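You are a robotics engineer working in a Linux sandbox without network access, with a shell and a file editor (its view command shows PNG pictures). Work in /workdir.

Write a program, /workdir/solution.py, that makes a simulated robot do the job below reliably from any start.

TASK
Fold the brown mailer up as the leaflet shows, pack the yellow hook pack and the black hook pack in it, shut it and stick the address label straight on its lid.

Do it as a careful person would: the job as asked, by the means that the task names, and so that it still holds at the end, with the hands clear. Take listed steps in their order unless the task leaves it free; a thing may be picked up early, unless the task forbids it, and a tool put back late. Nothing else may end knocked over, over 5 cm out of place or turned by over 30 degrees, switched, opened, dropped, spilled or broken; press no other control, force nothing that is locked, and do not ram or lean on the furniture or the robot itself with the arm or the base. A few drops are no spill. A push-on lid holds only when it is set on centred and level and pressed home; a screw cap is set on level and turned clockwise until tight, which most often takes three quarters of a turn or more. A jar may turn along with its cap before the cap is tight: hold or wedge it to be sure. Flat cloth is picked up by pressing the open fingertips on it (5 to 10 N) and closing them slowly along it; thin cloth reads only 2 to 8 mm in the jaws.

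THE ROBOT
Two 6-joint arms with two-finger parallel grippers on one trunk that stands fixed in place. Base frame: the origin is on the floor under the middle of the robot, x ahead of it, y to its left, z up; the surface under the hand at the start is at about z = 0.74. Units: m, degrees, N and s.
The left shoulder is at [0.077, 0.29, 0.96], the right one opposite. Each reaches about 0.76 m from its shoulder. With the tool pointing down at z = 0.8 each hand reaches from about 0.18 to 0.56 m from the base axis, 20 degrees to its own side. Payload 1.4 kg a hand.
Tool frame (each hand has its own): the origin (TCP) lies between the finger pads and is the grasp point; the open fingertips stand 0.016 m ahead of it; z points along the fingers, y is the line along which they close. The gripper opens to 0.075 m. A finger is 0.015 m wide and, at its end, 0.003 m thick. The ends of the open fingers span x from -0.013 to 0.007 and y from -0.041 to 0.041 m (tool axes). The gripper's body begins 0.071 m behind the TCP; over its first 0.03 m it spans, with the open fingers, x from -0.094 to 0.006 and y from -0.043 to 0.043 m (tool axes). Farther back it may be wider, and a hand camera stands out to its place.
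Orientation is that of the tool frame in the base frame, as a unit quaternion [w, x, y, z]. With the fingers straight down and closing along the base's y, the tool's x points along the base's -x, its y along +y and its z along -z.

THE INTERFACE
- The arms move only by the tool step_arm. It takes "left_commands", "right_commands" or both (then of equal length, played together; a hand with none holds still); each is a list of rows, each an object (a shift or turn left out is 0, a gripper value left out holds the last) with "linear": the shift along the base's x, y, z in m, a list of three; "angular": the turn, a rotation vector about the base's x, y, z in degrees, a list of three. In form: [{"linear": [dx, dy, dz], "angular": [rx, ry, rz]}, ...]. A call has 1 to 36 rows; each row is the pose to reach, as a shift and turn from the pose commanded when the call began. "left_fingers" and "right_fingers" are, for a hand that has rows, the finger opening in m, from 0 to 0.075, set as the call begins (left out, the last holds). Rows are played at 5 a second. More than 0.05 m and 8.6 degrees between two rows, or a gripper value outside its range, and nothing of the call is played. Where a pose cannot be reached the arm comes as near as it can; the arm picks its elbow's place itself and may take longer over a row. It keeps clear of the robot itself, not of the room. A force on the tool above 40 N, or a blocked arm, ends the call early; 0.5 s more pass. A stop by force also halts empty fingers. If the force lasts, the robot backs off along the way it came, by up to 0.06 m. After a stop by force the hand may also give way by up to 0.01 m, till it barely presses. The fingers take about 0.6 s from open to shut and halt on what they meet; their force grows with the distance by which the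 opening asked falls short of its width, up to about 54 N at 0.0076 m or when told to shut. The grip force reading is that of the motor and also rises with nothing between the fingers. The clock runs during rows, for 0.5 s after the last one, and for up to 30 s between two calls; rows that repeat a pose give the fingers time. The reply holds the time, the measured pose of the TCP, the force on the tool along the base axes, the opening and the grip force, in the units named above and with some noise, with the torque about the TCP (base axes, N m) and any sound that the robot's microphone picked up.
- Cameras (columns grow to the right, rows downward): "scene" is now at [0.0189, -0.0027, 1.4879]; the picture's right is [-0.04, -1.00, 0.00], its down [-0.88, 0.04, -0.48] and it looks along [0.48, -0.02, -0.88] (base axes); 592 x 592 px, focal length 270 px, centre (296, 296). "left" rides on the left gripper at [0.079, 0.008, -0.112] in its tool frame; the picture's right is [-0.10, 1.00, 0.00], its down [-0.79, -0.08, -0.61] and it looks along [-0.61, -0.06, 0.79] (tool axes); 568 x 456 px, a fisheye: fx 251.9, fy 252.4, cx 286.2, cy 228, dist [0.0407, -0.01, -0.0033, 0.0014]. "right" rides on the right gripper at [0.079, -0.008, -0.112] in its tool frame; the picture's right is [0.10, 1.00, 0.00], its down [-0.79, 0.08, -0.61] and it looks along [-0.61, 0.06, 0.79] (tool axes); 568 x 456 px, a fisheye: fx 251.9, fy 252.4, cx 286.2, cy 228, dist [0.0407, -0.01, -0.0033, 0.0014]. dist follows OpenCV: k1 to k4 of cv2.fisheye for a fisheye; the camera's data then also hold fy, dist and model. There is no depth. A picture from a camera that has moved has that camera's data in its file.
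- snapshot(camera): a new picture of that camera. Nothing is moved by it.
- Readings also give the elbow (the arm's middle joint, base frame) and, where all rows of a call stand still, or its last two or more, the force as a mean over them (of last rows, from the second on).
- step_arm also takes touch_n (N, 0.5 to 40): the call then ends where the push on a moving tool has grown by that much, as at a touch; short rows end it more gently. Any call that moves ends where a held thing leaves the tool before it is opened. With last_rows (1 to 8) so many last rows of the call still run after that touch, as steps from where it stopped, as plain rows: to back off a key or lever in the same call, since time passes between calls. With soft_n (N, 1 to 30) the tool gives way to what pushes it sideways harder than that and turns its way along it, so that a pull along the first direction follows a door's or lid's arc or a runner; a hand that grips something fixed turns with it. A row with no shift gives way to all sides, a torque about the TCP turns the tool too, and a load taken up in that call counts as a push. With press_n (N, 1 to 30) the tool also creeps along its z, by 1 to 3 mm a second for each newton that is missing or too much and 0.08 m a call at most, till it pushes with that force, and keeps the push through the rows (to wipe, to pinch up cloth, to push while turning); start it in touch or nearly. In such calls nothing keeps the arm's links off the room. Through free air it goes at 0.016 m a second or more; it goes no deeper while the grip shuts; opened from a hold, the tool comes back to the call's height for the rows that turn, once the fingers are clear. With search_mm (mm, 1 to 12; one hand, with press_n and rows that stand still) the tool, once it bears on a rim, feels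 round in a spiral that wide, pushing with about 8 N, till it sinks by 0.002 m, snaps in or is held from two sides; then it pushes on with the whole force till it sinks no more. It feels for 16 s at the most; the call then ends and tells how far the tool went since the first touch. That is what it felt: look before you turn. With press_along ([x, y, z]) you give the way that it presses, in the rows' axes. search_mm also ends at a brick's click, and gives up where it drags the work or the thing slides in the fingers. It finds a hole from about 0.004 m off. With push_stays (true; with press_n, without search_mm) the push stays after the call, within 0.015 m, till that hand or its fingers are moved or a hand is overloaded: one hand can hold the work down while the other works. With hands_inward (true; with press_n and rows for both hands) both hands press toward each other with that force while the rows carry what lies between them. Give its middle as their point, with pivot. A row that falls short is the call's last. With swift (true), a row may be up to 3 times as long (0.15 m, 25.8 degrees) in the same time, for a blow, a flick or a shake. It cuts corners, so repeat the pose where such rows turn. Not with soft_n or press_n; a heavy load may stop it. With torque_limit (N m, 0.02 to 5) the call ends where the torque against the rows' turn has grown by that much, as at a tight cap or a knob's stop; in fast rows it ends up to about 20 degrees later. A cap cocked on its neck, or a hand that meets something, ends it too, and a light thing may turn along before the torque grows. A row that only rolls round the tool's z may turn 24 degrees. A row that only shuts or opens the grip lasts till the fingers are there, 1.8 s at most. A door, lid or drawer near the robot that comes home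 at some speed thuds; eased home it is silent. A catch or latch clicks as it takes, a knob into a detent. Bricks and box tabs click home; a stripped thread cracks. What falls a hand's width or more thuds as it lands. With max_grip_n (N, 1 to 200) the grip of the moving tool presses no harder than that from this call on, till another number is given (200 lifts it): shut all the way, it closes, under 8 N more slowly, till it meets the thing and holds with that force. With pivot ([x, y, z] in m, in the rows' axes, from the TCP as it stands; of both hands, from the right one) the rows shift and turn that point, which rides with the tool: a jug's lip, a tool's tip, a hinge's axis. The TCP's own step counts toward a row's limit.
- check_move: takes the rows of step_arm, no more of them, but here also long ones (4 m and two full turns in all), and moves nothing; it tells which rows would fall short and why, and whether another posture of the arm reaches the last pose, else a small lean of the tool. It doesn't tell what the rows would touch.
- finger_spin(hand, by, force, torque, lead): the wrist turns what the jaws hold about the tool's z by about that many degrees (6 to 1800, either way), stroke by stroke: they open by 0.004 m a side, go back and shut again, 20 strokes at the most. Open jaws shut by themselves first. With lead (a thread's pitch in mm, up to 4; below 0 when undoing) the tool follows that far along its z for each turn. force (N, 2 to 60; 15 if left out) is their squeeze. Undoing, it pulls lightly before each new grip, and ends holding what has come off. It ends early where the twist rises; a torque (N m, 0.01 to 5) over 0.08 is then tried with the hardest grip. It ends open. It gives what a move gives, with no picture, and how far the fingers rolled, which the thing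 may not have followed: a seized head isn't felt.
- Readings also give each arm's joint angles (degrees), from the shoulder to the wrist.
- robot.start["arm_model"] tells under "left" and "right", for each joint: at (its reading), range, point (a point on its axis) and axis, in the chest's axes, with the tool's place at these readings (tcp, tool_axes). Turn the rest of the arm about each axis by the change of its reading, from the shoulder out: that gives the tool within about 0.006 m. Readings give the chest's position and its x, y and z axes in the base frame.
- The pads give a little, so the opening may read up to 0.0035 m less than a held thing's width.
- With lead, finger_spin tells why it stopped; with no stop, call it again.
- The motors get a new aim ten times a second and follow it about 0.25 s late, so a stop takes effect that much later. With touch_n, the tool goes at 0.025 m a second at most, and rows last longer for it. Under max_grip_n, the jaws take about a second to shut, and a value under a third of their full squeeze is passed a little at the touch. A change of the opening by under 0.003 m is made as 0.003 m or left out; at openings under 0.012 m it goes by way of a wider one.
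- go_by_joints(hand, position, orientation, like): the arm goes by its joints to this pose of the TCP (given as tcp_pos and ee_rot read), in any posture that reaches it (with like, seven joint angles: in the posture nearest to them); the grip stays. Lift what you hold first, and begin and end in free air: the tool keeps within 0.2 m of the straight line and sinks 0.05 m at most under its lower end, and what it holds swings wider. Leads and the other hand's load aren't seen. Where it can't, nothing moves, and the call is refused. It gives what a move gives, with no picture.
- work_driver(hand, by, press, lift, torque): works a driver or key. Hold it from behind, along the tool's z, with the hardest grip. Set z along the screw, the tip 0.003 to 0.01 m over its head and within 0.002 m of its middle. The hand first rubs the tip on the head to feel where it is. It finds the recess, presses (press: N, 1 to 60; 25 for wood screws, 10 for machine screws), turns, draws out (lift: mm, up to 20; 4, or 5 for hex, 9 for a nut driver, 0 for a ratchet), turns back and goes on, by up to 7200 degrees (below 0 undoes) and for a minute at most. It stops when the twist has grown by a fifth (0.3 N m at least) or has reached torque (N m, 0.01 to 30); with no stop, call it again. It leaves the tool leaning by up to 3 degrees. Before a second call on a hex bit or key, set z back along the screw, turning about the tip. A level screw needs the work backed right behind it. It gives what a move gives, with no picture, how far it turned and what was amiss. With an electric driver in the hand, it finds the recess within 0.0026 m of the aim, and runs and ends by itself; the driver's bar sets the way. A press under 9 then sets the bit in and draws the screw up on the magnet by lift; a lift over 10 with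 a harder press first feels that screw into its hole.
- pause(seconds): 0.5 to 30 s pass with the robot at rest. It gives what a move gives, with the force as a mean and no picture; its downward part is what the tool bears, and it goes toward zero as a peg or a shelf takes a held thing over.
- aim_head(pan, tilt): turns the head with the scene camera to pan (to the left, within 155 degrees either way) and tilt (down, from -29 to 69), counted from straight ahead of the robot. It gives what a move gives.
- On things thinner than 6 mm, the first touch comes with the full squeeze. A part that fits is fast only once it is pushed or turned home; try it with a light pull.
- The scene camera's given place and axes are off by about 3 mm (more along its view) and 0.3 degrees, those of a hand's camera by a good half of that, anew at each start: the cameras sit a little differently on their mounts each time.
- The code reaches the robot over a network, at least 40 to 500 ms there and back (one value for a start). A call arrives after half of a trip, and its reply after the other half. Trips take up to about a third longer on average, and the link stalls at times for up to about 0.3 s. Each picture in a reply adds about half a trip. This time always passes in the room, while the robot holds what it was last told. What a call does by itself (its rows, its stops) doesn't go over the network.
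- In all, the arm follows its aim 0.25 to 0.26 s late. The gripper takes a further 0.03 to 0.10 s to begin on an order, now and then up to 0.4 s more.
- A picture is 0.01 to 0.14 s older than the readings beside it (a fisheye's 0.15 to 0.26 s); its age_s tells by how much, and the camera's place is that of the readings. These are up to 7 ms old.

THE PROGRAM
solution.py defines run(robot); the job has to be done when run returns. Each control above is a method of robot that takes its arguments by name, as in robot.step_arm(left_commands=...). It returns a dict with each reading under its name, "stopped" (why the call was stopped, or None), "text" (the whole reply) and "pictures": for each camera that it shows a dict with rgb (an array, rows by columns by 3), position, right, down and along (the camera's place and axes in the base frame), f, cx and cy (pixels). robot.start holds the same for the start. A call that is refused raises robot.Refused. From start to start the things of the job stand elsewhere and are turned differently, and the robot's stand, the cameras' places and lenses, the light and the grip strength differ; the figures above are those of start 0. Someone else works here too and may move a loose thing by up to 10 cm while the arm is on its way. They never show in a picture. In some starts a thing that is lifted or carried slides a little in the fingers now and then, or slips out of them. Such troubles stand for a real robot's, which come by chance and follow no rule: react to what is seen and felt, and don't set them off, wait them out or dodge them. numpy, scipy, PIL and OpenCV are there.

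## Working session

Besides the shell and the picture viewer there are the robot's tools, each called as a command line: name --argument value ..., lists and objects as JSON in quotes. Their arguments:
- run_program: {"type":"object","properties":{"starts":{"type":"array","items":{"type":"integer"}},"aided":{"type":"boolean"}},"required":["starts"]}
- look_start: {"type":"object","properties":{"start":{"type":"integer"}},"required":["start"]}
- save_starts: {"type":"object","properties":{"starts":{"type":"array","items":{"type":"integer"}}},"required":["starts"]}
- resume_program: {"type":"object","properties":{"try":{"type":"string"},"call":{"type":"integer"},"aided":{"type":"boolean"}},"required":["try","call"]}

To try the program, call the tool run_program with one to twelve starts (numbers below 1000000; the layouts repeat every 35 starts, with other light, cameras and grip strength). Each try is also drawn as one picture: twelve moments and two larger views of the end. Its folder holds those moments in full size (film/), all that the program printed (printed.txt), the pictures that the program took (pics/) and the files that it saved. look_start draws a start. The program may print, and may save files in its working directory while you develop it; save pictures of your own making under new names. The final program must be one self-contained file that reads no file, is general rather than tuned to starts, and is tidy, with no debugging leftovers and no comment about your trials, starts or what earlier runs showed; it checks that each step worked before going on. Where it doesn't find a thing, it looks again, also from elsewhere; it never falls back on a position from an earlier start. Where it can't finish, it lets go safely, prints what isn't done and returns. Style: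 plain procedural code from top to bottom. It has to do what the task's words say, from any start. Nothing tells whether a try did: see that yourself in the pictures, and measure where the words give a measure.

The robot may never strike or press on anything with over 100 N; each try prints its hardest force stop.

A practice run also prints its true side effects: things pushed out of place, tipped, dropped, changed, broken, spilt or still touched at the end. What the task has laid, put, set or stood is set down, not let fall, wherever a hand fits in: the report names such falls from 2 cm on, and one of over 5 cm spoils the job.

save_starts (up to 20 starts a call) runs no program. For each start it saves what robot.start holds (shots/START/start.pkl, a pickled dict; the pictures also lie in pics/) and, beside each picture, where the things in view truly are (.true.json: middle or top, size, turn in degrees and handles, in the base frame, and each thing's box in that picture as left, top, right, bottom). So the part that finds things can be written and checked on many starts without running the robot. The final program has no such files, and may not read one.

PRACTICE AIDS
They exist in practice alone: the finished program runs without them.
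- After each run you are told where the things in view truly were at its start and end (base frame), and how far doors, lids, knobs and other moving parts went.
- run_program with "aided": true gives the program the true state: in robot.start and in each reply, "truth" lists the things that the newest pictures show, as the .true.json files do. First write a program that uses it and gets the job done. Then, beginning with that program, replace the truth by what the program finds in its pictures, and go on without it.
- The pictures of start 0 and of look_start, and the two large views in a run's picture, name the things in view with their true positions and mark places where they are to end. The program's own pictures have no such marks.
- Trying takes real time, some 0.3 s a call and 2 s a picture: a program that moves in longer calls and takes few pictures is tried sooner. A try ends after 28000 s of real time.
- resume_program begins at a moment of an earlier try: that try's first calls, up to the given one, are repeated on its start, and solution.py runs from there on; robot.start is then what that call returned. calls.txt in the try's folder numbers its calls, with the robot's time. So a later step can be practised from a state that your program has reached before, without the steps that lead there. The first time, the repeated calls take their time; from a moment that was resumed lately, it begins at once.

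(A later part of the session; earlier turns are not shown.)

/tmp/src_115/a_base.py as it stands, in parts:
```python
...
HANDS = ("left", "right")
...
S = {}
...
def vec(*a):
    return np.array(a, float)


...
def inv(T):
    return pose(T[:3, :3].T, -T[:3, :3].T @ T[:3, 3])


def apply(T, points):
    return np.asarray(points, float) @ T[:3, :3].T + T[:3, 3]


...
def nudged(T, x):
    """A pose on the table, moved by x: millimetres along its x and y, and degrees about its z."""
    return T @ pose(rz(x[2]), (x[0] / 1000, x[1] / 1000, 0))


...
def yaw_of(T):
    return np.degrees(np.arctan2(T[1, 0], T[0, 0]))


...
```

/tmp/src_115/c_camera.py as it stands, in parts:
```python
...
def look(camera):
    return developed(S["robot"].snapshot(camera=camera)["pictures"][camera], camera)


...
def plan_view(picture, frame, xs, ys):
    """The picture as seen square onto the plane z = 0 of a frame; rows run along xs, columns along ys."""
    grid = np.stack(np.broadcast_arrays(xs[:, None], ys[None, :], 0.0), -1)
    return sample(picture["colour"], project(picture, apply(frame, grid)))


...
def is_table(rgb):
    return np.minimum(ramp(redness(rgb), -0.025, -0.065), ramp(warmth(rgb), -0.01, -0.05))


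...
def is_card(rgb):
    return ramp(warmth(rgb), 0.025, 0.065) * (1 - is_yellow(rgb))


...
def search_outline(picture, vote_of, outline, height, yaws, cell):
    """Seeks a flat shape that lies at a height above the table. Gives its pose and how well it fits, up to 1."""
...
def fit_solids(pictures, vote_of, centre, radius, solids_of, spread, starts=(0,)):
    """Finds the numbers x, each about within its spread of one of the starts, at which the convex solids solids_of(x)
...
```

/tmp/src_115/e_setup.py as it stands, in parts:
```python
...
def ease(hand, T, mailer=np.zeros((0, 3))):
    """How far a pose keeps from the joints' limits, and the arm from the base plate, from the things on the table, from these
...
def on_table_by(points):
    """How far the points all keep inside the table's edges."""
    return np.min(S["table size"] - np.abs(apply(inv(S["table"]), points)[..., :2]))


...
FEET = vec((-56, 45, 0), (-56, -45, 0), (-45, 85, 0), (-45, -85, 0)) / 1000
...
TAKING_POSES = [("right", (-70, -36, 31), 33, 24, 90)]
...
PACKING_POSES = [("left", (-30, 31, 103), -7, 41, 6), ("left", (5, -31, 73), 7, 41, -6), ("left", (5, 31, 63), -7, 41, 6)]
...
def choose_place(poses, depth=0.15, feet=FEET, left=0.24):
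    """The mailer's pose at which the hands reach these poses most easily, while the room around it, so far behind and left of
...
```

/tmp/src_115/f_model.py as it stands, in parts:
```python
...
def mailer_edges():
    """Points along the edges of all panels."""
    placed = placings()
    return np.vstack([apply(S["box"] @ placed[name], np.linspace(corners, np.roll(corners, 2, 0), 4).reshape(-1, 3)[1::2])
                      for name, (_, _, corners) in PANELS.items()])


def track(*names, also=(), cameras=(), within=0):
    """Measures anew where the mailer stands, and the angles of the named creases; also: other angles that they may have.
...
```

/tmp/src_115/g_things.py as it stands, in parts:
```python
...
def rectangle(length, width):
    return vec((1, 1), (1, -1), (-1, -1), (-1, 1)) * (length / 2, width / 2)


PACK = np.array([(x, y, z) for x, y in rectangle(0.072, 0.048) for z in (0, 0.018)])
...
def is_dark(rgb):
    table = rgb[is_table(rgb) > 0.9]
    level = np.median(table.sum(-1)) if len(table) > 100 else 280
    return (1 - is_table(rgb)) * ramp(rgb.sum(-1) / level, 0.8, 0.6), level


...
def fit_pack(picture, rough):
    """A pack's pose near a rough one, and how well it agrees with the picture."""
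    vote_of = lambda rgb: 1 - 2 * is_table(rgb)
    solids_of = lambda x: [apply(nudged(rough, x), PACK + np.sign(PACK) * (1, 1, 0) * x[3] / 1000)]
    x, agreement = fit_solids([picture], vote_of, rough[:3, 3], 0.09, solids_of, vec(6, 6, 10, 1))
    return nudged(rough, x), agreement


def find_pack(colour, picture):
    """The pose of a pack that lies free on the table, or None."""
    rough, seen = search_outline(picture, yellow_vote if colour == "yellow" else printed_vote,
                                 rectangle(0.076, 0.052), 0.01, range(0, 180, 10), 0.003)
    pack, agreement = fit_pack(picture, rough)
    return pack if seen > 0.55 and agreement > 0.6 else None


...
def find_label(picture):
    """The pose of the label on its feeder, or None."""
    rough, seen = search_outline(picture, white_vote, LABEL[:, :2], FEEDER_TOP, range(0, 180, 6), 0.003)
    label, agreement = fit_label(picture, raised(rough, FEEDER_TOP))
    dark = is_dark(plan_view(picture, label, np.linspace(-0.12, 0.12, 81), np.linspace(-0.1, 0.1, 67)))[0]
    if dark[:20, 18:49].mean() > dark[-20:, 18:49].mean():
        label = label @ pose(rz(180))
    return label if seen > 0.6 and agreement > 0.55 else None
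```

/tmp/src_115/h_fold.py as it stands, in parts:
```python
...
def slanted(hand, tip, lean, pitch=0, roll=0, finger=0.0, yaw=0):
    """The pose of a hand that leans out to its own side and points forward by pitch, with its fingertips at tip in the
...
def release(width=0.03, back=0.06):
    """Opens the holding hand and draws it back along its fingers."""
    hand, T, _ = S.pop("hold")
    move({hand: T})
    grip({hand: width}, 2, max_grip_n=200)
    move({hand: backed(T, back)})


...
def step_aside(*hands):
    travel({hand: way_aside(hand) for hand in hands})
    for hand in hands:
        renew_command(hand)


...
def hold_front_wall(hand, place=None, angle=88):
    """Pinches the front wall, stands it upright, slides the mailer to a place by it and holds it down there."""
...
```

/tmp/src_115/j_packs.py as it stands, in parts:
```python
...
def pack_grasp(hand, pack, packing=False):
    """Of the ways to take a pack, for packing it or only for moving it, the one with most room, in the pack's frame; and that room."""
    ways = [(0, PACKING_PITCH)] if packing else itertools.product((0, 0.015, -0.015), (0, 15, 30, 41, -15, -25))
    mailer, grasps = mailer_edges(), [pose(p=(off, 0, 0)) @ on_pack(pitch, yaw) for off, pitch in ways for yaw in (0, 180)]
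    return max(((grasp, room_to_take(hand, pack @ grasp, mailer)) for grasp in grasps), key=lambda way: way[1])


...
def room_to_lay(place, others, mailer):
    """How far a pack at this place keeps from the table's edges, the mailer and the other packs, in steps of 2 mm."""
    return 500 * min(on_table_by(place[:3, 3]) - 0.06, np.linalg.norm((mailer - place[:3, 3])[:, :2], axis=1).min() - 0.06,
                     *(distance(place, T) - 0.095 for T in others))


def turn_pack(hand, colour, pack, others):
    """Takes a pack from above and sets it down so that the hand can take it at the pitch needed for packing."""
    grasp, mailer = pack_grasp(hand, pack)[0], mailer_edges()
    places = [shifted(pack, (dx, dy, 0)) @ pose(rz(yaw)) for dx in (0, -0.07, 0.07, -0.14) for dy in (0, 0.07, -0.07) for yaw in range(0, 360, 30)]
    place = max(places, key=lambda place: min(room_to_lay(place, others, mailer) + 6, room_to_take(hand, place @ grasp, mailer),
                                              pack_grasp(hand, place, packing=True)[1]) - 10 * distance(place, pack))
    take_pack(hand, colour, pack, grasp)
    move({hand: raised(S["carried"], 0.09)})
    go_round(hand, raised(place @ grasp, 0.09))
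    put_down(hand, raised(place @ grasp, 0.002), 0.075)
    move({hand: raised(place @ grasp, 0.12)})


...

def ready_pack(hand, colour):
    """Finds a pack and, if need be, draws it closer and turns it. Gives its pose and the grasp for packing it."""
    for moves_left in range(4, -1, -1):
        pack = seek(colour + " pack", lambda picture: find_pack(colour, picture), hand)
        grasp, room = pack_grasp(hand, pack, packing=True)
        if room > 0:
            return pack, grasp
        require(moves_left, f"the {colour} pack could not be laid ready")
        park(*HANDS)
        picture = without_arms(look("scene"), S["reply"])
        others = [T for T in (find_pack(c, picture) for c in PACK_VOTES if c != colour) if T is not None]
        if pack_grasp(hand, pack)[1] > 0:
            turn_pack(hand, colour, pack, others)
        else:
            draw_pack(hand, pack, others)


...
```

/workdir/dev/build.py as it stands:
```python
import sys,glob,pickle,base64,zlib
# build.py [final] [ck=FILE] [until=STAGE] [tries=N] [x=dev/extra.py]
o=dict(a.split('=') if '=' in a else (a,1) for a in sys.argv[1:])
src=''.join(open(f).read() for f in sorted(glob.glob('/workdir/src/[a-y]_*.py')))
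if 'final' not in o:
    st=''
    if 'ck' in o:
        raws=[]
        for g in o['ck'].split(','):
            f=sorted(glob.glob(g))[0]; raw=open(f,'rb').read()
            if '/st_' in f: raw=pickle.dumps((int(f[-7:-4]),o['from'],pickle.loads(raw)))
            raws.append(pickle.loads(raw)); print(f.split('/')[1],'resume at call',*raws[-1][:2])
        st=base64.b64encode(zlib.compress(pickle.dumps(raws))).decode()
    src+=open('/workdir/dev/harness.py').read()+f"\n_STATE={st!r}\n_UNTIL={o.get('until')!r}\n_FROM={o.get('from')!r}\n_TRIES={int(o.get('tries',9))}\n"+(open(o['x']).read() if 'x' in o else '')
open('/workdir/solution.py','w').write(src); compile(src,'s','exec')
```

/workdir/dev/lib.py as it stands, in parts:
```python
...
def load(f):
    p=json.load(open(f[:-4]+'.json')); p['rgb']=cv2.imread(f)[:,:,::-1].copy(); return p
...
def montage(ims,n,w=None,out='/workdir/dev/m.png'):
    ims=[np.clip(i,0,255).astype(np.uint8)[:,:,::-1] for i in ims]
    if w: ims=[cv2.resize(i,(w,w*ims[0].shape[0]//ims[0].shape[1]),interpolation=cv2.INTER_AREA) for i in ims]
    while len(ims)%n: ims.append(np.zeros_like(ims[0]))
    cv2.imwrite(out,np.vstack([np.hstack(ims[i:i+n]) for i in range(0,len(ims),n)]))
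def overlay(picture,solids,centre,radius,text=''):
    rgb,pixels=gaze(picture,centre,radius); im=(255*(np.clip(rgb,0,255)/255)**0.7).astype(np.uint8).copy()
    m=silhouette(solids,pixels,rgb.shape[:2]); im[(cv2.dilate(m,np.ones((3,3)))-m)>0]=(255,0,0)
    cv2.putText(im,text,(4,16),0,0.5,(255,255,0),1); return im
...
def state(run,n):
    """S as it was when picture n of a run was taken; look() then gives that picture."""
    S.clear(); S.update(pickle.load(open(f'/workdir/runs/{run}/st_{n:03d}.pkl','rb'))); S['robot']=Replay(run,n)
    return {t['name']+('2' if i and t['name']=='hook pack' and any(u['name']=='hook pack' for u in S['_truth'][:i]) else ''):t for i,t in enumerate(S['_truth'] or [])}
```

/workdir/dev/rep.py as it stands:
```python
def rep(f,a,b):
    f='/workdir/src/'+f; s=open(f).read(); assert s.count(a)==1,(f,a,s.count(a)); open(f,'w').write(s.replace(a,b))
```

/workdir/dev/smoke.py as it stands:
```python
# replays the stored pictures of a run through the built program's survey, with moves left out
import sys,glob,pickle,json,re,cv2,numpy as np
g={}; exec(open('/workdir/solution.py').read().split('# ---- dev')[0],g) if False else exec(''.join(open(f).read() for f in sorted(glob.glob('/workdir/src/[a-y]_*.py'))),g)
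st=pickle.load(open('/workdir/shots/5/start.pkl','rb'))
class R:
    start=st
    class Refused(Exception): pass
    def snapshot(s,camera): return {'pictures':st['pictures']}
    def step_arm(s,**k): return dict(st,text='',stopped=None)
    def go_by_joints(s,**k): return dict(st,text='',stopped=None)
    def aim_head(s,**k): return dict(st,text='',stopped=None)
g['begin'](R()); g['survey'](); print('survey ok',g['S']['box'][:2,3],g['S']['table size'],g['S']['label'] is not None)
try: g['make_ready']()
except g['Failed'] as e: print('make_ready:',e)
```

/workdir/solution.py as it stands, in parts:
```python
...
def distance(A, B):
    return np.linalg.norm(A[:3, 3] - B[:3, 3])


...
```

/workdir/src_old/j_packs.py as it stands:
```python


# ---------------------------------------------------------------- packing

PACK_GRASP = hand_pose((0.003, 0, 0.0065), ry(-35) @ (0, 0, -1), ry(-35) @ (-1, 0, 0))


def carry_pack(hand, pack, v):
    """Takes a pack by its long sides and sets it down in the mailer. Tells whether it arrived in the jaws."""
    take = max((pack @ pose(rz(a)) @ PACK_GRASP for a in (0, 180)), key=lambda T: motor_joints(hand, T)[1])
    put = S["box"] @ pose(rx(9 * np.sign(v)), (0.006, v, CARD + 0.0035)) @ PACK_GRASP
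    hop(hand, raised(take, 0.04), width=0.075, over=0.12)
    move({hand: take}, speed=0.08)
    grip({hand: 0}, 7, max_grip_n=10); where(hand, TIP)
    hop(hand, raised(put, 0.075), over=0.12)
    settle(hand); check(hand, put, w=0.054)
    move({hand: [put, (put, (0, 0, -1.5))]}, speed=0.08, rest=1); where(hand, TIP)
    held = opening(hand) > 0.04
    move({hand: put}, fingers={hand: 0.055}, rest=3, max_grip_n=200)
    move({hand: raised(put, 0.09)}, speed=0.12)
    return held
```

```bash
cd /workdir && python3 - <<'EOF'
import json,glob,numpy as np
for n in range(35):
    f=glob.glob(f'shots/{n}/pics/*scene*.true.json')[0]; T=json.load(open(f))
    T=T if isinstance(T,list) else T.get('things',T)
    for t in T:
        if t['name']=='address label':
            p=t['centre']; yaw=t['yaw']
            away=np.degrees(np.arctan2(p[1]+0.29,p[0]-0.077)); away0=np.degrees(np.arctan2(p[1],p[0]))
            print(n,round(yaw+90),round(yaw+90-away),round(yaw+90-away0),end=' | ')
EOF
cat > /tmp/t2.py <<'EOF'
exec(open('dev/lib.py').read())
import itertools
def fit2(picture, rough):
    vote_of = lambda rgb: 1 - 2 * np.maximum(is_table(rgb), is_card(rgb))
    solids_of = lambda x: [apply(nudged(rough, x), PACK + np.sign(PACK) * (1, 1, 0) * x[3] / 1000)]
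    x, agreement = fit_solids([picture], vote_of, rough[:3, 3], 0.09, solids_of, vec(6, 6, 10, 1))
    return nudged(rough, x), agreement
ims=[]
for n in (271,275,279,283):
    t=state('115_start33',n); p=look('left')
    rough, seen = search_outline(p, printed_vote, rectangle(0.076, 0.052), 0.01, range(0, 180, 10), 0.003)
    a=fit_pack(p,rough); b=fit2(p,rough)
    print(n, round(seen,2), [(np.round(T[:2,3]*1000),round(yaw_of(T)),round(g,2)) for T,g in (a,b)], [(v['centre'],v['yaw']) for k,v in t.items() if 'pack' in k])
    ims.append(overlay(p,[apply(b[0],PACK)],b[0][:3,3],0.12,str(n)))
montage(ims,4,300)
EOF
echo; python3 /tmp/t2.py
```

```text
0 -19 -8 18 | 1 -25 -27 -2 | 2 -16 -26 6 | 3 21 17 52 | 4 67 32 54 | 5 15 7 41 | 6 -22 -26 8 | 7 -21 -24 5 | 8 -33 -41 -10 | 9 10 18 45 | 10 22 35 61 | 11 18 13 41 | 12 -25 -25 7 | 13 -6 -14 19 | 14 22 18 54 | 15 66 32 58 | 16 -30 -41 -9 | 17 10 2 38 | 18 -3 2 27 | 19 -1 -9 24 | 20 -8 4 28 | 21 30 36 64 | 22 25 12 46 | 23 34 20 53 | 24 -35 -55 -21 | 25 5 12 41 | 26 -28 -39 -8 | 27 79 46 69 | 28 -4 7 36 | 29 2 -2 31 | 30 -18 -15 8 | 31 4 10 38 | 32 -33 -36 -2 | 33 34 46 80 | 34 -39 -47 -16 | 
271 0.56 [(array([850., 186.]), 128, np.float64(0.06)), (array([889., 233.]), 52, np.float64(0.09))] [([0.397, 0.08, 0.752], 5.0), ([0.539, 0.186, 0.749], -4.0)]
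275 0.6 [(array([853., 222.]), 163, np.float64(0.06)), (array([899., 228.]), 50, np.float64(0.09))] [([0.397, 0.08, 0.752], 5.0), ([0.539, 0.186, 0.749], -4.0)]
279 0.76 [(array([500., 166.]), 165, np.float64(0.29)), (array([542., 188.]), 175, np.float64(0.66))] [([0.397, 0.08, 0.752], 5.0), ([0.539, 0.186, 0.749], -4.0)]
283 0.55 [(array([683., 172.]), -162, np.float64(0.05)), (array([769., 246.]), 83, np.float64(0.37))] [([0.397, 0.08, 0.752], 5.0)]
```

View /workdir/dev/m.png

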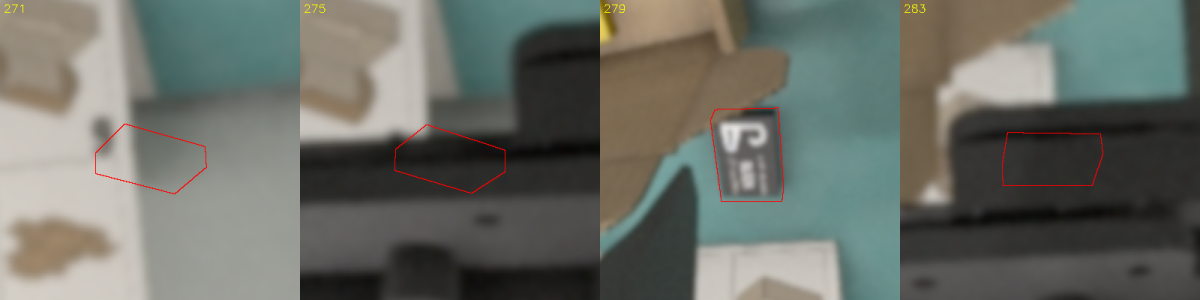

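```bash
cd /workdir && cat > /tmp/e.py <<'EOF'
exec(open('dev/rep.py').read())
rep('g_things.py','''    """A pack's pose near a rough one, and how well it agrees with the picture."""
    vote_of = lambda rgb: 1 - 2 * is_table(rgb)
    solids_of = lambda x: [apply(nudged(rough, x), PACK + np.sign(PACK) * (1, 1, 0) * x[3] / 1000)]
    x, agreement = fit_solids([picture], vote_of, rough[:3, 3], 0.09, solids_of, vec(6, 6, 10, 1))
''','''    """A pack's pose near a rough one, and how well it stands out from the table, or from table and card."""
    votes = lambda rgb: 1 - 2 * is_table(rgb), lambda rgb: 1 - 2 * np.maximum(is_table(rgb), is_card(rgb))
    solids_of = lambda x: [apply(nudged(rough, x), PACK + np.sign(PACK) * (1, 1, 0) * x[3] / 1000)]
    fits = [fit_solids([picture], vote_of, rough[:3, 3], 0.09, solids_of, vec(6, 6, 10, 1)) for vote_of in votes]
    x, agreement = fits[0] if fits[0][1] > fits[1][1] - 0.08 else fits[1]
''')
rep('g_things.py','''    dark = is_dark(plan_view(picture, label, np.linspace(-0.12, 0.12, 81), np.linspace(-0.1, 0.1, 67)))[0]
    if dark[:20, 18:49].mean() > dark[-20:, 18:49].mean():
''','''    if label[:3, 0] @ S["table"][:3, 0] < 0:
''')
rep('g_things.py','''"""The pose of the label on its feeder, or None."""''','''"""The pose of the label on its feeder, which holds it out toward the table's near side; or None."""''')
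EOF
python3 /tmp/e.py; sed -n 95,135p src/e_setup.py; cat > /tmp/t2.py <<'EOF'
exec(open('dev/lib.py').read())
t=state('115_start33',279); p=look('left')
pack=find_pack('black',p); print(pack[:2,3]*1000, yaw_of(pack), 'in box', apply(inv(S['box']),pack[:3,3])*1000, yaw_of(S['box']))
print('packing room',pack_grasp('left',pack,True)[1],'any',pack_grasp('left',pack)[1])
g=pack_grasp('left',pack)[0]; print(np.round((pack@g)[:3,2],2))
EOF
python3 /tmp/t2.py; grep -n "def choose_place" -A32 src/*.py | cut -d- -f3- | cut -c1-170; grep -n "PACKING_POSES =" -A3 src/*.py
```

```text
    """Finds the flat blank, with the hands parked, turning the head if need be; gives the picture."""
    for pan, tilt in ((None, None), (20, 55), (-15, 55), (0, 62)):
        if pan is not None:
            S["reply"] = S["robot"].aim_head(pan=pan, tilt=tilt)
        picture = without_arms(look("scene"), S["reply"])
        blank = find_blank(picture)
        if blank is not None:
            S["box"] = blank
            return picture
    raise Failed("the flat mailer was not found")


def find_obstacles(pictures):
    """Notes points on top of all that stands or lies on the table, but for the blank. Small patches are as low as a pack."""
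    xs, ys = [np.arange(0.03 - size, size - 0.03, 0.005) for size in S["table size"]]
    rgb = np.max([plan_view(picture, S["table"], xs, ys) for picture in pictures], 0)
    free = (is_table(rgb) > 0.9) & (rgb.sum(-1) > 0.5 * S["table colour"].sum())
    cells = apply(S["table"], np.stack(np.broadcast_arrays(xs[:, None], ys, 0.0), -1))
    beside = depths(OUTLINE, apply(inv(S["box"]), cells.reshape(-1, 3))).reshape(free.shape) < -0.012
    taken = cv2.morphologyEx((~free * is_seen(rgb) * beside).astype(np.uint8), cv2.MORPH_OPEN, np.ones((3, 3)))
    _, patches, stats, _ = cv2.connectedComponentsWithStats(taken)
    cells[..., 2] += np.where(stats[patches, 4] * 0.005 ** 2 > 0.011, FEEDER_TOP + 0.005, PACK[:, 2].max())
    points, S["label"] = cells[::2, ::2][taken[::2, ::2] > 0], find_label(pictures[-1])
    if S["label"] is not None:
        points = np.vstack([points, apply(S["label"], np.linspace(LABEL, np.roll(LABEL, 1, 0), 5).reshape(-1, 3))])
    S["obstacles"] = points[(np.abs(points) - PLATE)[:, :2].max(1) > 0.05]


def depths(polygon, points):
    """How far the points lie inside a polygon."""
    polygon = polygon.astype(np.float32)
    return np.array([cv2.pointPolygonTest(polygon, (x, y), True) for x, y, _ in points.tolist()])


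def survey():
    """Finds the blank, the table and what stands on it."""
    S.update({"angles": dict.fromkeys(PANELS, 0.0), "box": on_table(0.4, 0, 0), "table": on_table(0.5, 0.15, 0), "table size": vec(0.4, 0.65)})
    park(*HANDS)
    balance_scene_camera()
    picture = locate_blank()
    calibrate_head(picture, S["box"])
[541.8 187.9] 175.49284673119627 in box [153.9  65.7   0. ] 5.016655133082095
packing room -13.97351182848551 any -5.494604905348829
[ 0.3 -0.  -1. ]
src/e_setup.py:170:def choose_place(poses, depth=0.15, feet=FEET, left=0.24):
    """The mailer's pose at which the hands reach these poses most easily, while the room around it, so far behind and left of
    its middle, is free and its feet are on the table; also how bad that pose still is."""
    room = np.minimum(ROOM, (depth, left))
    poses = [(hand, [inv(S["box"]) @ slanted(hand, vec(*tip) / 1000, lean, pitch, roll, yaw=yaw) for yaw in (0, *yaws)])
             for hand, tip, lean, pitch, roll, *yaws in poses]

    def badness(x):
        box = on_table(x[0] / 100, x[1] / 100, 2 * x[2])
        shortfalls = np.array([max(ease(hand, box @ T) for T in choices) for hand, choices in poses])
        intrusion = depths(room, apply(inv(box), S["obstacles"])).clip(0)
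        return (np.sum(np.exp(np.minimum(-shortfalls / 5, 1)) + (-shortfalls).clip(5) - 5) + (intrusion.max(initial=0) / 0.012) ** 2
                + np.sum((intrusion / 0.04) ** 2) + (min(0, on_table_by(apply(box, feet))) / 0.003) ** 2 + (x[2] / 25) ** 2
                + 0.3 * distance(box, S["box"]))

    starts = sorted((vec(*x) for x in itertools.product((34, 38, 42), range(-12, 29, 8), (-6, 0, 6))), key=badness)[:3]
    fits = [minimize(badness, x, method="Nelder-Mead", options=dict(initial_simplex=x + 2 * np.eye(4, 3), xatol=0.2, fatol=0.02)) for x in starts]
    best = min(fits, key=lambda fit: fit.fun)
    return on_table(best.x[0] / 100, best.x[1] / 100, 2 * best.x[2]), best.fun


def lifting_place(hand):
    """The place at which a hand best lifts the front wall by the ear on its side."""
    poses = FRONT_POSES if hand == "right" else mirrored(FRONT_POSES)
    return choose_place(poses + TAKING_POSES, 0.3, np.vstack([WIDE_FEET, (-0.095, SIDE[hand] * 0.15, 0)]))


def make_ready():
    """Slides the blank to where the arms can work on it, and calibrates them on it there. Gives the hand that is to lift it."""
    locate_blank()
    places = {hand: lifting_place(hand) for hand in HANDS}
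    lifter = min(HANDS, key=lambda hand: places[hand][1] + 0.05 * SIDE[hand])
    goal = places[lifter][0]
src/e_setup.py:160:PACKING_POSES = [("left", (-30, 31, 103), -7, 41, 6), ("left", (5, -31, 73), 7, 41, -6), ("left", (5, 31, 63), -7, 41, 6)]
src/e_setup.py-161-CLOSING_POSES = [("left", (32, -20, 80), 22, 0, 90), ("right", (56, -49, 233), 35, 0, 90), ("right", (83, -105, 115), 62, 0, 0),
src/e_setup.py-162-                 ("right", (83, 10, 54), 62, 0, 0), ("left", (51, 115, 226), 25, 0, 90)]
src/e_setup.py-163-WING_POSES = [("left", (75, 147, 144), 60, 0, 90)]
```

```bash
cd /workdir && cat src/k_lid.py | sed -n 1,175p; sed -n 146,169p src/e_setup.py
```

```text
# ---------------------------------------------------------------- the lid

def twist_wing(hand):
    """Pinches a wing of the standing lid and turns it forward; the lid leans back a little so that the wing clears the side."""
    name, lid = hand + " wing", S["angles"]["lid"]
    start = S["box"] @ placings()[name]
    grasp = lambda lean: inv(start) @ slanted(hand, on_arc(name, S["angles"][name], 0.018, -SIDE[hand] * 0.185), lean, 0, 90)
    at = lambda lean, back, angle: S["box"] @ placings({"lid": lid - back, name: angle})[name] @ grasp(lean)
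    lean = easiest(hand, lambda lean: [backed(start @ grasp(lean), 0.05), at(lean, 10, 25), at(lean, 0, 95)], (42, 50, 35, 58, 28))
    pinch(hand, start @ grasp(lean), 0.05, 0.13, back=0.05)
    work(hand, [at(lean, *way) for way in ((10, 25), (10, 50), (5, 75), (0, 95))], speed=0.08, rest=3)
    work(hand, [at(lean, 0, 72), at(lean, 0, 50)], speed=0.08)
    work(hand, [at(lean, 0, 50)], fingers={hand: 0.03}, rest=2)
    work(hand, [backed(at(lean, 0, 50), 0.06)])
    S["angles"][name] = 50


def crease_wing(hand):
    """Pushes a wing on round with the front finger and shuts the jaws on wing and lid.
    So sharp a fold springs back to about square."""
    name, along, width = hand + " wing", -SIDE[hand] * 0.18, 0.054
    front = lambda a: slanted(hand, on_arc(name, a, 0.036, along, np.interp(a, (60, 100), (0.0045, 0.0015))), 60, 0, 90, -width / 2)
    hop(hand, backed(front(20), 0.04), 0.13, width)
    work(hand, [front(20)] + [(front(a), spring(name, a) / 0.036 * tangent(name, a)) for a in range(45, 136, 15)], speed=0.07)
    shut = slanted(hand, on_arc(name, 180, 0.032, along, 0.0015), 60, 0, 90)
    work(hand, [shut], fingers={hand: 0}, rest=10)
    thickness = opening(hand)
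    work(hand, [shut], fingers={hand: width}, rest=2)
    work(hand, [front(a) for a in (135, 115, 95, 80)] + [backed(front(80), 0.05)], speed=0.1)
    require(0.004 < thickness < 0.012, f"the {hand} wing was not folded")
    S["angles"][name] = 96


def take_hold(hand, poses=()):
    """Holds the mailer by its front wall, at a place that suits these poses, the shutting of the lid and the laying of the label."""
    taking = lambda yaw: [] if S["label"] is None else [on_label("right", S["label"], 20, yaw)]
    yaw = easiest("right", taking, sorted(range(-40, 41, 5), key=abs))
    laying = [("right", (-54, -20, 84), yaw, 55, 90), ("right", (-54, -20, 84), min(yaw, -12), 55, 90), ("right", (-19, -20, 100), yaw, 65, 90)]
    step_aside(*HANDS)
    track("lid")
    hold_front_wall(hand, choose_place([*poses, *CLOSING_POSES, *laying], feet=FEET[:2], left=0.15)[0])
    track("lid")


def fold_wing(hand):
    take_hold(other(hand), 3 * WING_POSES if hand == "left" else mirrored(WING_POSES))
    if S["angles"][hand + " wing"] < 40:
        twist_wing(hand)
    crease_wing(hand)
    step_aside(hand)
    release(0.04)


def fold_flap():
    """Pinches the tuck flap and bends it forward, leaning the lid back to get further."""
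    hand = "right"
    take_hold(other(hand))
    start = S["angles"]["lid"]

    def at(lean, flap, lid):
        point = apply(placings({"lid": lid, "flap": flap})["flap"], (0.2475, 0.02 * SIDE[hand], CARD / 2))
        return slanted(hand, point, lean, flap + lid + S["angles"]["back"] - 90, 90)

    lean = easiest(hand, lambda lean: [backed(at(lean, 0, start), 0.05), at(lean, 100, -28)], (35, 42, 49, 56, 63))
    pinch(hand, at(lean, 0, start), 0.06, 0.22, back=0.05)
    work(hand, [at(lean, flap, -0.28 * flap) for flap in (20, 40, 60, 80, 100)], speed=0.08, rest=6)
    work(hand, [at(lean, 80, -12), at(lean, 58, 8), at(lean, 56, 0)], speed=0.08)
    work(hand, [at(lean, 56, 0)], fingers={hand: 0.04}, rest=2)
    work(hand, [backed(at(lean, 56, 0), 0.06)])
    S["angles"].update(flap=55, lid=0)
    release(0.04)
    step_aside(*HANDS)
    track("lid", "flap", also=[{"flap": 0}])
    require(S["angles"]["flap"] > 25, "the tuck flap did not stay bent")
    S["angles"]["flap"] = 55


def over_ridge(hand, lid, flap, lean):
    """The pose of open jaws whose front fingertip is on the flap and whose rear one is over the lid; their opening; and the
    force that holds both creases at these angles. The fingers point the way they push, since the wrist is soft across them."""
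    placed, width = placings({"lid": lid, "flap": flap}), np.interp(flap, (95, 107), (0.054, 0.042))
    point = apply(placed["flap"], (0.2635, -0.004 * SIDE[hand], -0.003))
    levers = [np.cross(point - apply(placed[name], PANELS[name][1][:3, 3]), (0, 1, 0))[[0, 2]] for name in ("lid", "flap")]
    u, z = 0.9 * np.linalg.solve(levers, [spring("lid", lid), spring("flap", flap)])
    return slanted(hand, point, lean, np.interp(lid + flap, (60, 110), (0, 36)), 90, -width / 2), width, along_box((u, 0, z))


def tuck_flap(hand, lean):
    """Pushes the flap in with the front finger and leads the lid down, till the flap is behind the front wall.
    The mailer backs onto the other hand, whose give tells where it is. Gives the lead that the hand needed."""
    box, stop, lead = S["box"], tool(other(hand)), np.zeros(3)
    for way in ((0, 0), (13, 60), (24, 69), (30, 79), (33, 90), (36, 99), (39, 107), (44, 110), (49, 111), (54, 111), (58, 111), (62, 111), (66, 110)):
        way = np.maximum(way, (S["angles"]["lid"], S["angles"]["flap"]))
        for _ in range(4):
            T, width, force = over_ridge(hand, *way, lean)
            move({hand: [(shifted(T, lead), force)]}, speed=0.05, fingers={hand: width})
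            S["box"] = shifted(box, along_box((max(0, (apply(tool(other(hand)), TIP) - apply(stop, TIP)) @ box[:3, 0]), 0, 0)))
            off = apply(over_ridge(hand, *way, lean)[0], TIP) - apply(tool(hand), TIP)
            lead = np.clip(lead + 0.6 * off, -0.02, 0.02)
            if np.linalg.norm(off) < 0.0035:
                break
        require(np.linalg.norm(off) < 0.012, "the tuck flap jammed")
    return lead


def shut_lid():
    on_lid = lambda hand, lid, pitch, lean: slanted(hand, on_arc("lid", lid, 0.076, -0.004 * SIDE[hand], 0.0025), lean, pitch, 90, 0.021)
    above = lambda hand, lean, out=0: shifted(over_ridge(hand, S["angles"]["lid"], S["angles"]["flap"], lean)[0], along_box((0, SIDE[hand] * out, 0.035)))
    behind = lambda hand, u=0.02: shifted(behind_lid(hand, 90, 0.052, 0, 0.004), along_box((u, 0, 0)))
    hand, lean = max(((h, lean) for lean in (25, 35, 45) for h in HANDS), key=lambda way: min(
        8, *(ease(way[0], T) for T in (above(*way), above(*way, 0.11), over_ridge(way[0], 30, 79, way[1])[0], on_lid(way[0], 90, -8, way[1]))),
        *(ease(other(way[0]), backed(behind(other(way[0])), back)) for back in (0, 0.13))) - max(0, way[1] - 35))
    holder = other(hand)
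    clear = behind(holder)
    go(holder, backed(clear, 0.13), 0)
    move({holder: [clear, behind(holder, -0.004)]}, speed=0.08, rest=2)
    track("lid")
    go(hand, above(hand, lean, 0.11), 0.054)
    go(hand, above(hand, lean))
    lead = tuck_flap(hand, lean)
    move({hand: [(shifted(on_lid(hand, a, pitch, lean), share * lead), along_box((2.5 * share, 0, -1.5)))
                 for a, pitch, share in ((69, 36, 1), (73, 28, 0.6), (78, 12, 0), (84, 0, 0), (88, -8, 0))]}, speed=0.05)
    home = on_lid(hand, 90, -8, lean)
    move({hand: [(home, (0, 0, -7))], holder: clear}, speed=0.05, rest=3)
    move({hand: [home, raised(home, 0.008)]}, speed=0.08)
    grip({hand: 0.075})
    move({hand: raised(home, 0.09), holder: backed(clear, 0.08)}, speed=0.08)
    S["angles"].update(lid=90, flap=90)
    step_aside(*HANDS)
    track("lid", "flap", also=[{"lid": 50, "flap": 50}], cameras=HANDS)
    require(S["angles"]["lid"] > 76, "the lid did not stay shut")
# stage of the job, the hands' most awkward poses: hand, fingertips in mm, lean, pitch, roll and any other yaws that will do.
ROOM = vec((-135, 165), (-65, 240), (65, 240), (230, 145), (292, 80), (292, -80), (230, -145), (65, -240), (-65, -240), (-135, -165)) / 1000
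FEET = vec((-56, 45, 0), (-56, -45, 0), (-45, 85, 0), (-45, -85, 0)) / 1000
WIDE_FEET = vec((-55, 90, 0), (-55, -90, 0), (-40, -135, 0)) / 1000
FRONT_POSES = [("left", (-32, 88, -65), 19, -5, -2), ("left", (48, 40, 93), 40, 0, 0), ("right", (-90, -97, 26), 42, 0, 0),
               ("right", (-70, -102, 38), 42, -40, 0), ("right", (-88, -28, 14), 25, 8, 90)]
TAKING_POSES = [("right", (-70, -36, 31), 33, 24, 90)]
LID_POSES = [("left", (27, 83, 110), 75, 76, 5), ("left", (45, 89, 112), 72, 75, 10), ("left", (164, 89, 55), 66, 4, 8)]
BACK_POSES = [("left", (-127, 101, -8), 22, -7, 45), ("left", (155, 150, 51), 62, 20, 0, 16), ("left", (83, 150, 90), 62, 0, 0),
              ("right", (-53, -202, -65), 31, -9, 93), ("right", (-12, -172, 3), 42, 0, 90, 30)]
SIDE_POSES = [("left", (-68, 121, 36), 50, 15, 90), ("left", (-30, 235, 27), 35, 15, 0), ("left", (-4, 100, -15), -2, 42, 4),
              ("left", (60, 130, 33), 49, 50, 92), ("left", (80, 170, 42), 49, 46, 95),
              ("left", (89, 150, 79), 62, 0, 0), ("right", (89, -150, 79), 62, 0, 0), ("right", (104, -150, 71), 62, 10, 0),
              ("right", (104, -58, 71), 62, 10, 0), ("right", (-78, -42, 30), 35, 2, 90)]
PACKING_POSES = [("left", (-30, 31, 103), -7, 41, 6), ("left", (5, -31, 73), 7, 41, -6), ("left", (5, 31, 63), -7, 41, 6)]
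CLOSING_POSES = [("left", (32, -20, 80), 22, 0, 90), ("right", (56, -49, 233), 35, 0, 90), ("right", (83, -105, 115), 62, 0, 0),
                 ("right", (83, 10, 54), 62, 0, 0), ("left", (51, 115, 226), 25, 0, 90)]
WING_POSES = [("left", (75, 147, 144), 60, 0, 90)]


def mirrored(poses):
    return [(other(hand), (u, -v, z), *slant) for hand, (u, v, z), *slant in poses]
```

```bash
cd /workdir && cat > /tmp/e.py <<'EOF'
exec(open('dev/rep.py').read())
rep('j_packs.py','''def ready_pack(hand, colour):
    """Finds a pack and, if need be, draws it closer and turns it. Gives its pose and the grasp for packing it."""
''','''def make_way(pack):
    """Slides the mailer away from a pack."""
    S["obstacles"] = np.vstack([S["obstacles"], apply(pack, PACK)])
    hold_front_wall("right", choose_place(PACKING_POSES + TAKING_POSES, 0.29, FEET[:2])[0])
    release(0.04)
    step_aside(*HANDS)
    track("lid")


def ready_pack(hand, colour):
    """Finds a pack and, if need be, frees it, draws it closer and turns it. Gives its pose and the grasp for packing it."""
''')
rep('j_packs.py','''            turn_pack(hand, colour, pack, others)
        else:
''','''            turn_pack(hand, colour, pack, others)
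        elif moves_left % 2 == 0 and room_to_lay(pack, [], mailer_edges()) < min(5, 500 * (on_table_by(pack[:3, 3]) - 0.06)):
            make_way(pack)
        else:
''')
EOF
python3 /tmp/e.py; cat > /tmp/t2.py <<'EOF'
exec(open('dev/lib.py').read())
t=state('115_start33',279); p=look('left')
pack=find_pack('black',p); print(room_to_lay(pack,[],mailer_edges()), S['box'][:2,3], S['angles'])
S["obstacles"] = np.vstack([S["obstacles"], apply(pack, PACK)])
place,bad=choose_place(PACKING_POSES + TAKING_POSES, 0.29, FEET[:2]); print(place[:2,3]*1000,yaw_of(place),bad)
S['box']=place
print('in box', apply(inv(S['box']),pack[:3,3])*1000,room_to_lay(pack,[],mailer_edges()))
print('packing room',pack_grasp('left',pack,True)[1],'any',pack_grasp('left',pack)[1])
print([round(ease(h,slanted(h,vec(*tip)/1000,*s)),1) for h,tip,*s in PACKING_POSES+TAKING_POSES])
EOF
python3 /tmp/t2.py
```

```text
19.333359139316755 [0.4 0.1] {'floor': 0.0, 'front': 90, 'back': 90, 'lid': np.float64(0.06813208564430048), 'flap': 0.0, 'left front ear': 88, 'left back ear': 88, 'left wing': 10, 'left outer': 90, 'left top': 85, 'left inner': 95, 'right front ear': 88, 'right back ear': 88, 'right wing': -1, 'right outer': 90, 'right top': 85, 'right inner': 95}
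[345.9 -14.3] -0.13445492089488392 1.4739037747175572
in box [195.4 202.7   0. ] 53.69629674804961
packing room 8 any 8
[np.float64(4.2), np.float64(8.9), np.float64(8.9), np.float64(3.7)]
```

```bash
cd /workdir && cat > /tmp/e.py <<'EOF'
exec(open('dev/rep.py').read())
rep('j_packs.py','''moves_left % 2 == 0 and room_to_lay(pack, [], mailer_edges()) < min(5, 500 * (on_table_by(pack[:3, 3]) - 0.06)):''','''moves_left % 2 == 0 and distance(pack, S["box"]) < 0.22:''')
EOF
python3 /tmp/e.py; sed -n 135,144p src/e_setup.py; python3 dev/build.py final; export OMP_NUM_THREADS=1 OPENBLAS_NUM_THREADS=1; time python3 dev/smoke.py 2>&1 | tail -5; time LIM=-3 python3 dev/dry2.py 30 27 2>&1 | tail -12; python3 -m pyflakes solution.py 2>&1 | head; wc solution.py
```

```text
    calibrate_head(picture, S["box"])
    S["table colour"] = table_colour(picture)
    pictures = [locate_blank()]
    find_table(pictures)
    park(*HANDS)
    pictures.append(locate_blank())
    find_table(pictures)
    find_obstacles(pictures)


survey ok [0.35479318 0.13558204] [0.3175 0.48  ] False
make_ready: the blank could not be slid to its place
30 d(44,-1,-3)(43,-8,-2)(40,-2,-2)(40,-0,1)(41,-0,2)
27 d(36,29,-4)(42,20,15)(41,17,7)(38,21,11)turn(45,11,1)
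    -5 j l side_left:fold_back_ear>hop (87, 172, 37)
python3.13: No module named pyflakes
  2096  13709 103059 solution.py
real	0m20.248s
user	0m19.434s
sys	0m0.155s

real	0m34.158s
user	0m55.833s
sys	0m0.192s
```

```bash
cd /workdir && grep -n "survey ok" dev/smoke.py; python3 dev/build.py; grep -c "" solution.py; grep -n "pickle.load\|open(" solution.py | head
```

```text
12:g['begin'](R()); g['survey'](); print('survey ok',g['S']['box'][:2,3],g['S']['table size'],g['S']['label'] is not None)
2194
2101:_LOG = open('log.txt', 'w')
2136:                line += ' PIC ' + kw['camera']; _pk.dump(_state(), open(f'st_{s.n:03d}.pkl', 'wb'))
2159:    _pk.dump((S['robot'].n, name, _state()), open(f"ck_{S['robot'].n:03d}_{name}.pkl", 'wb'))
```

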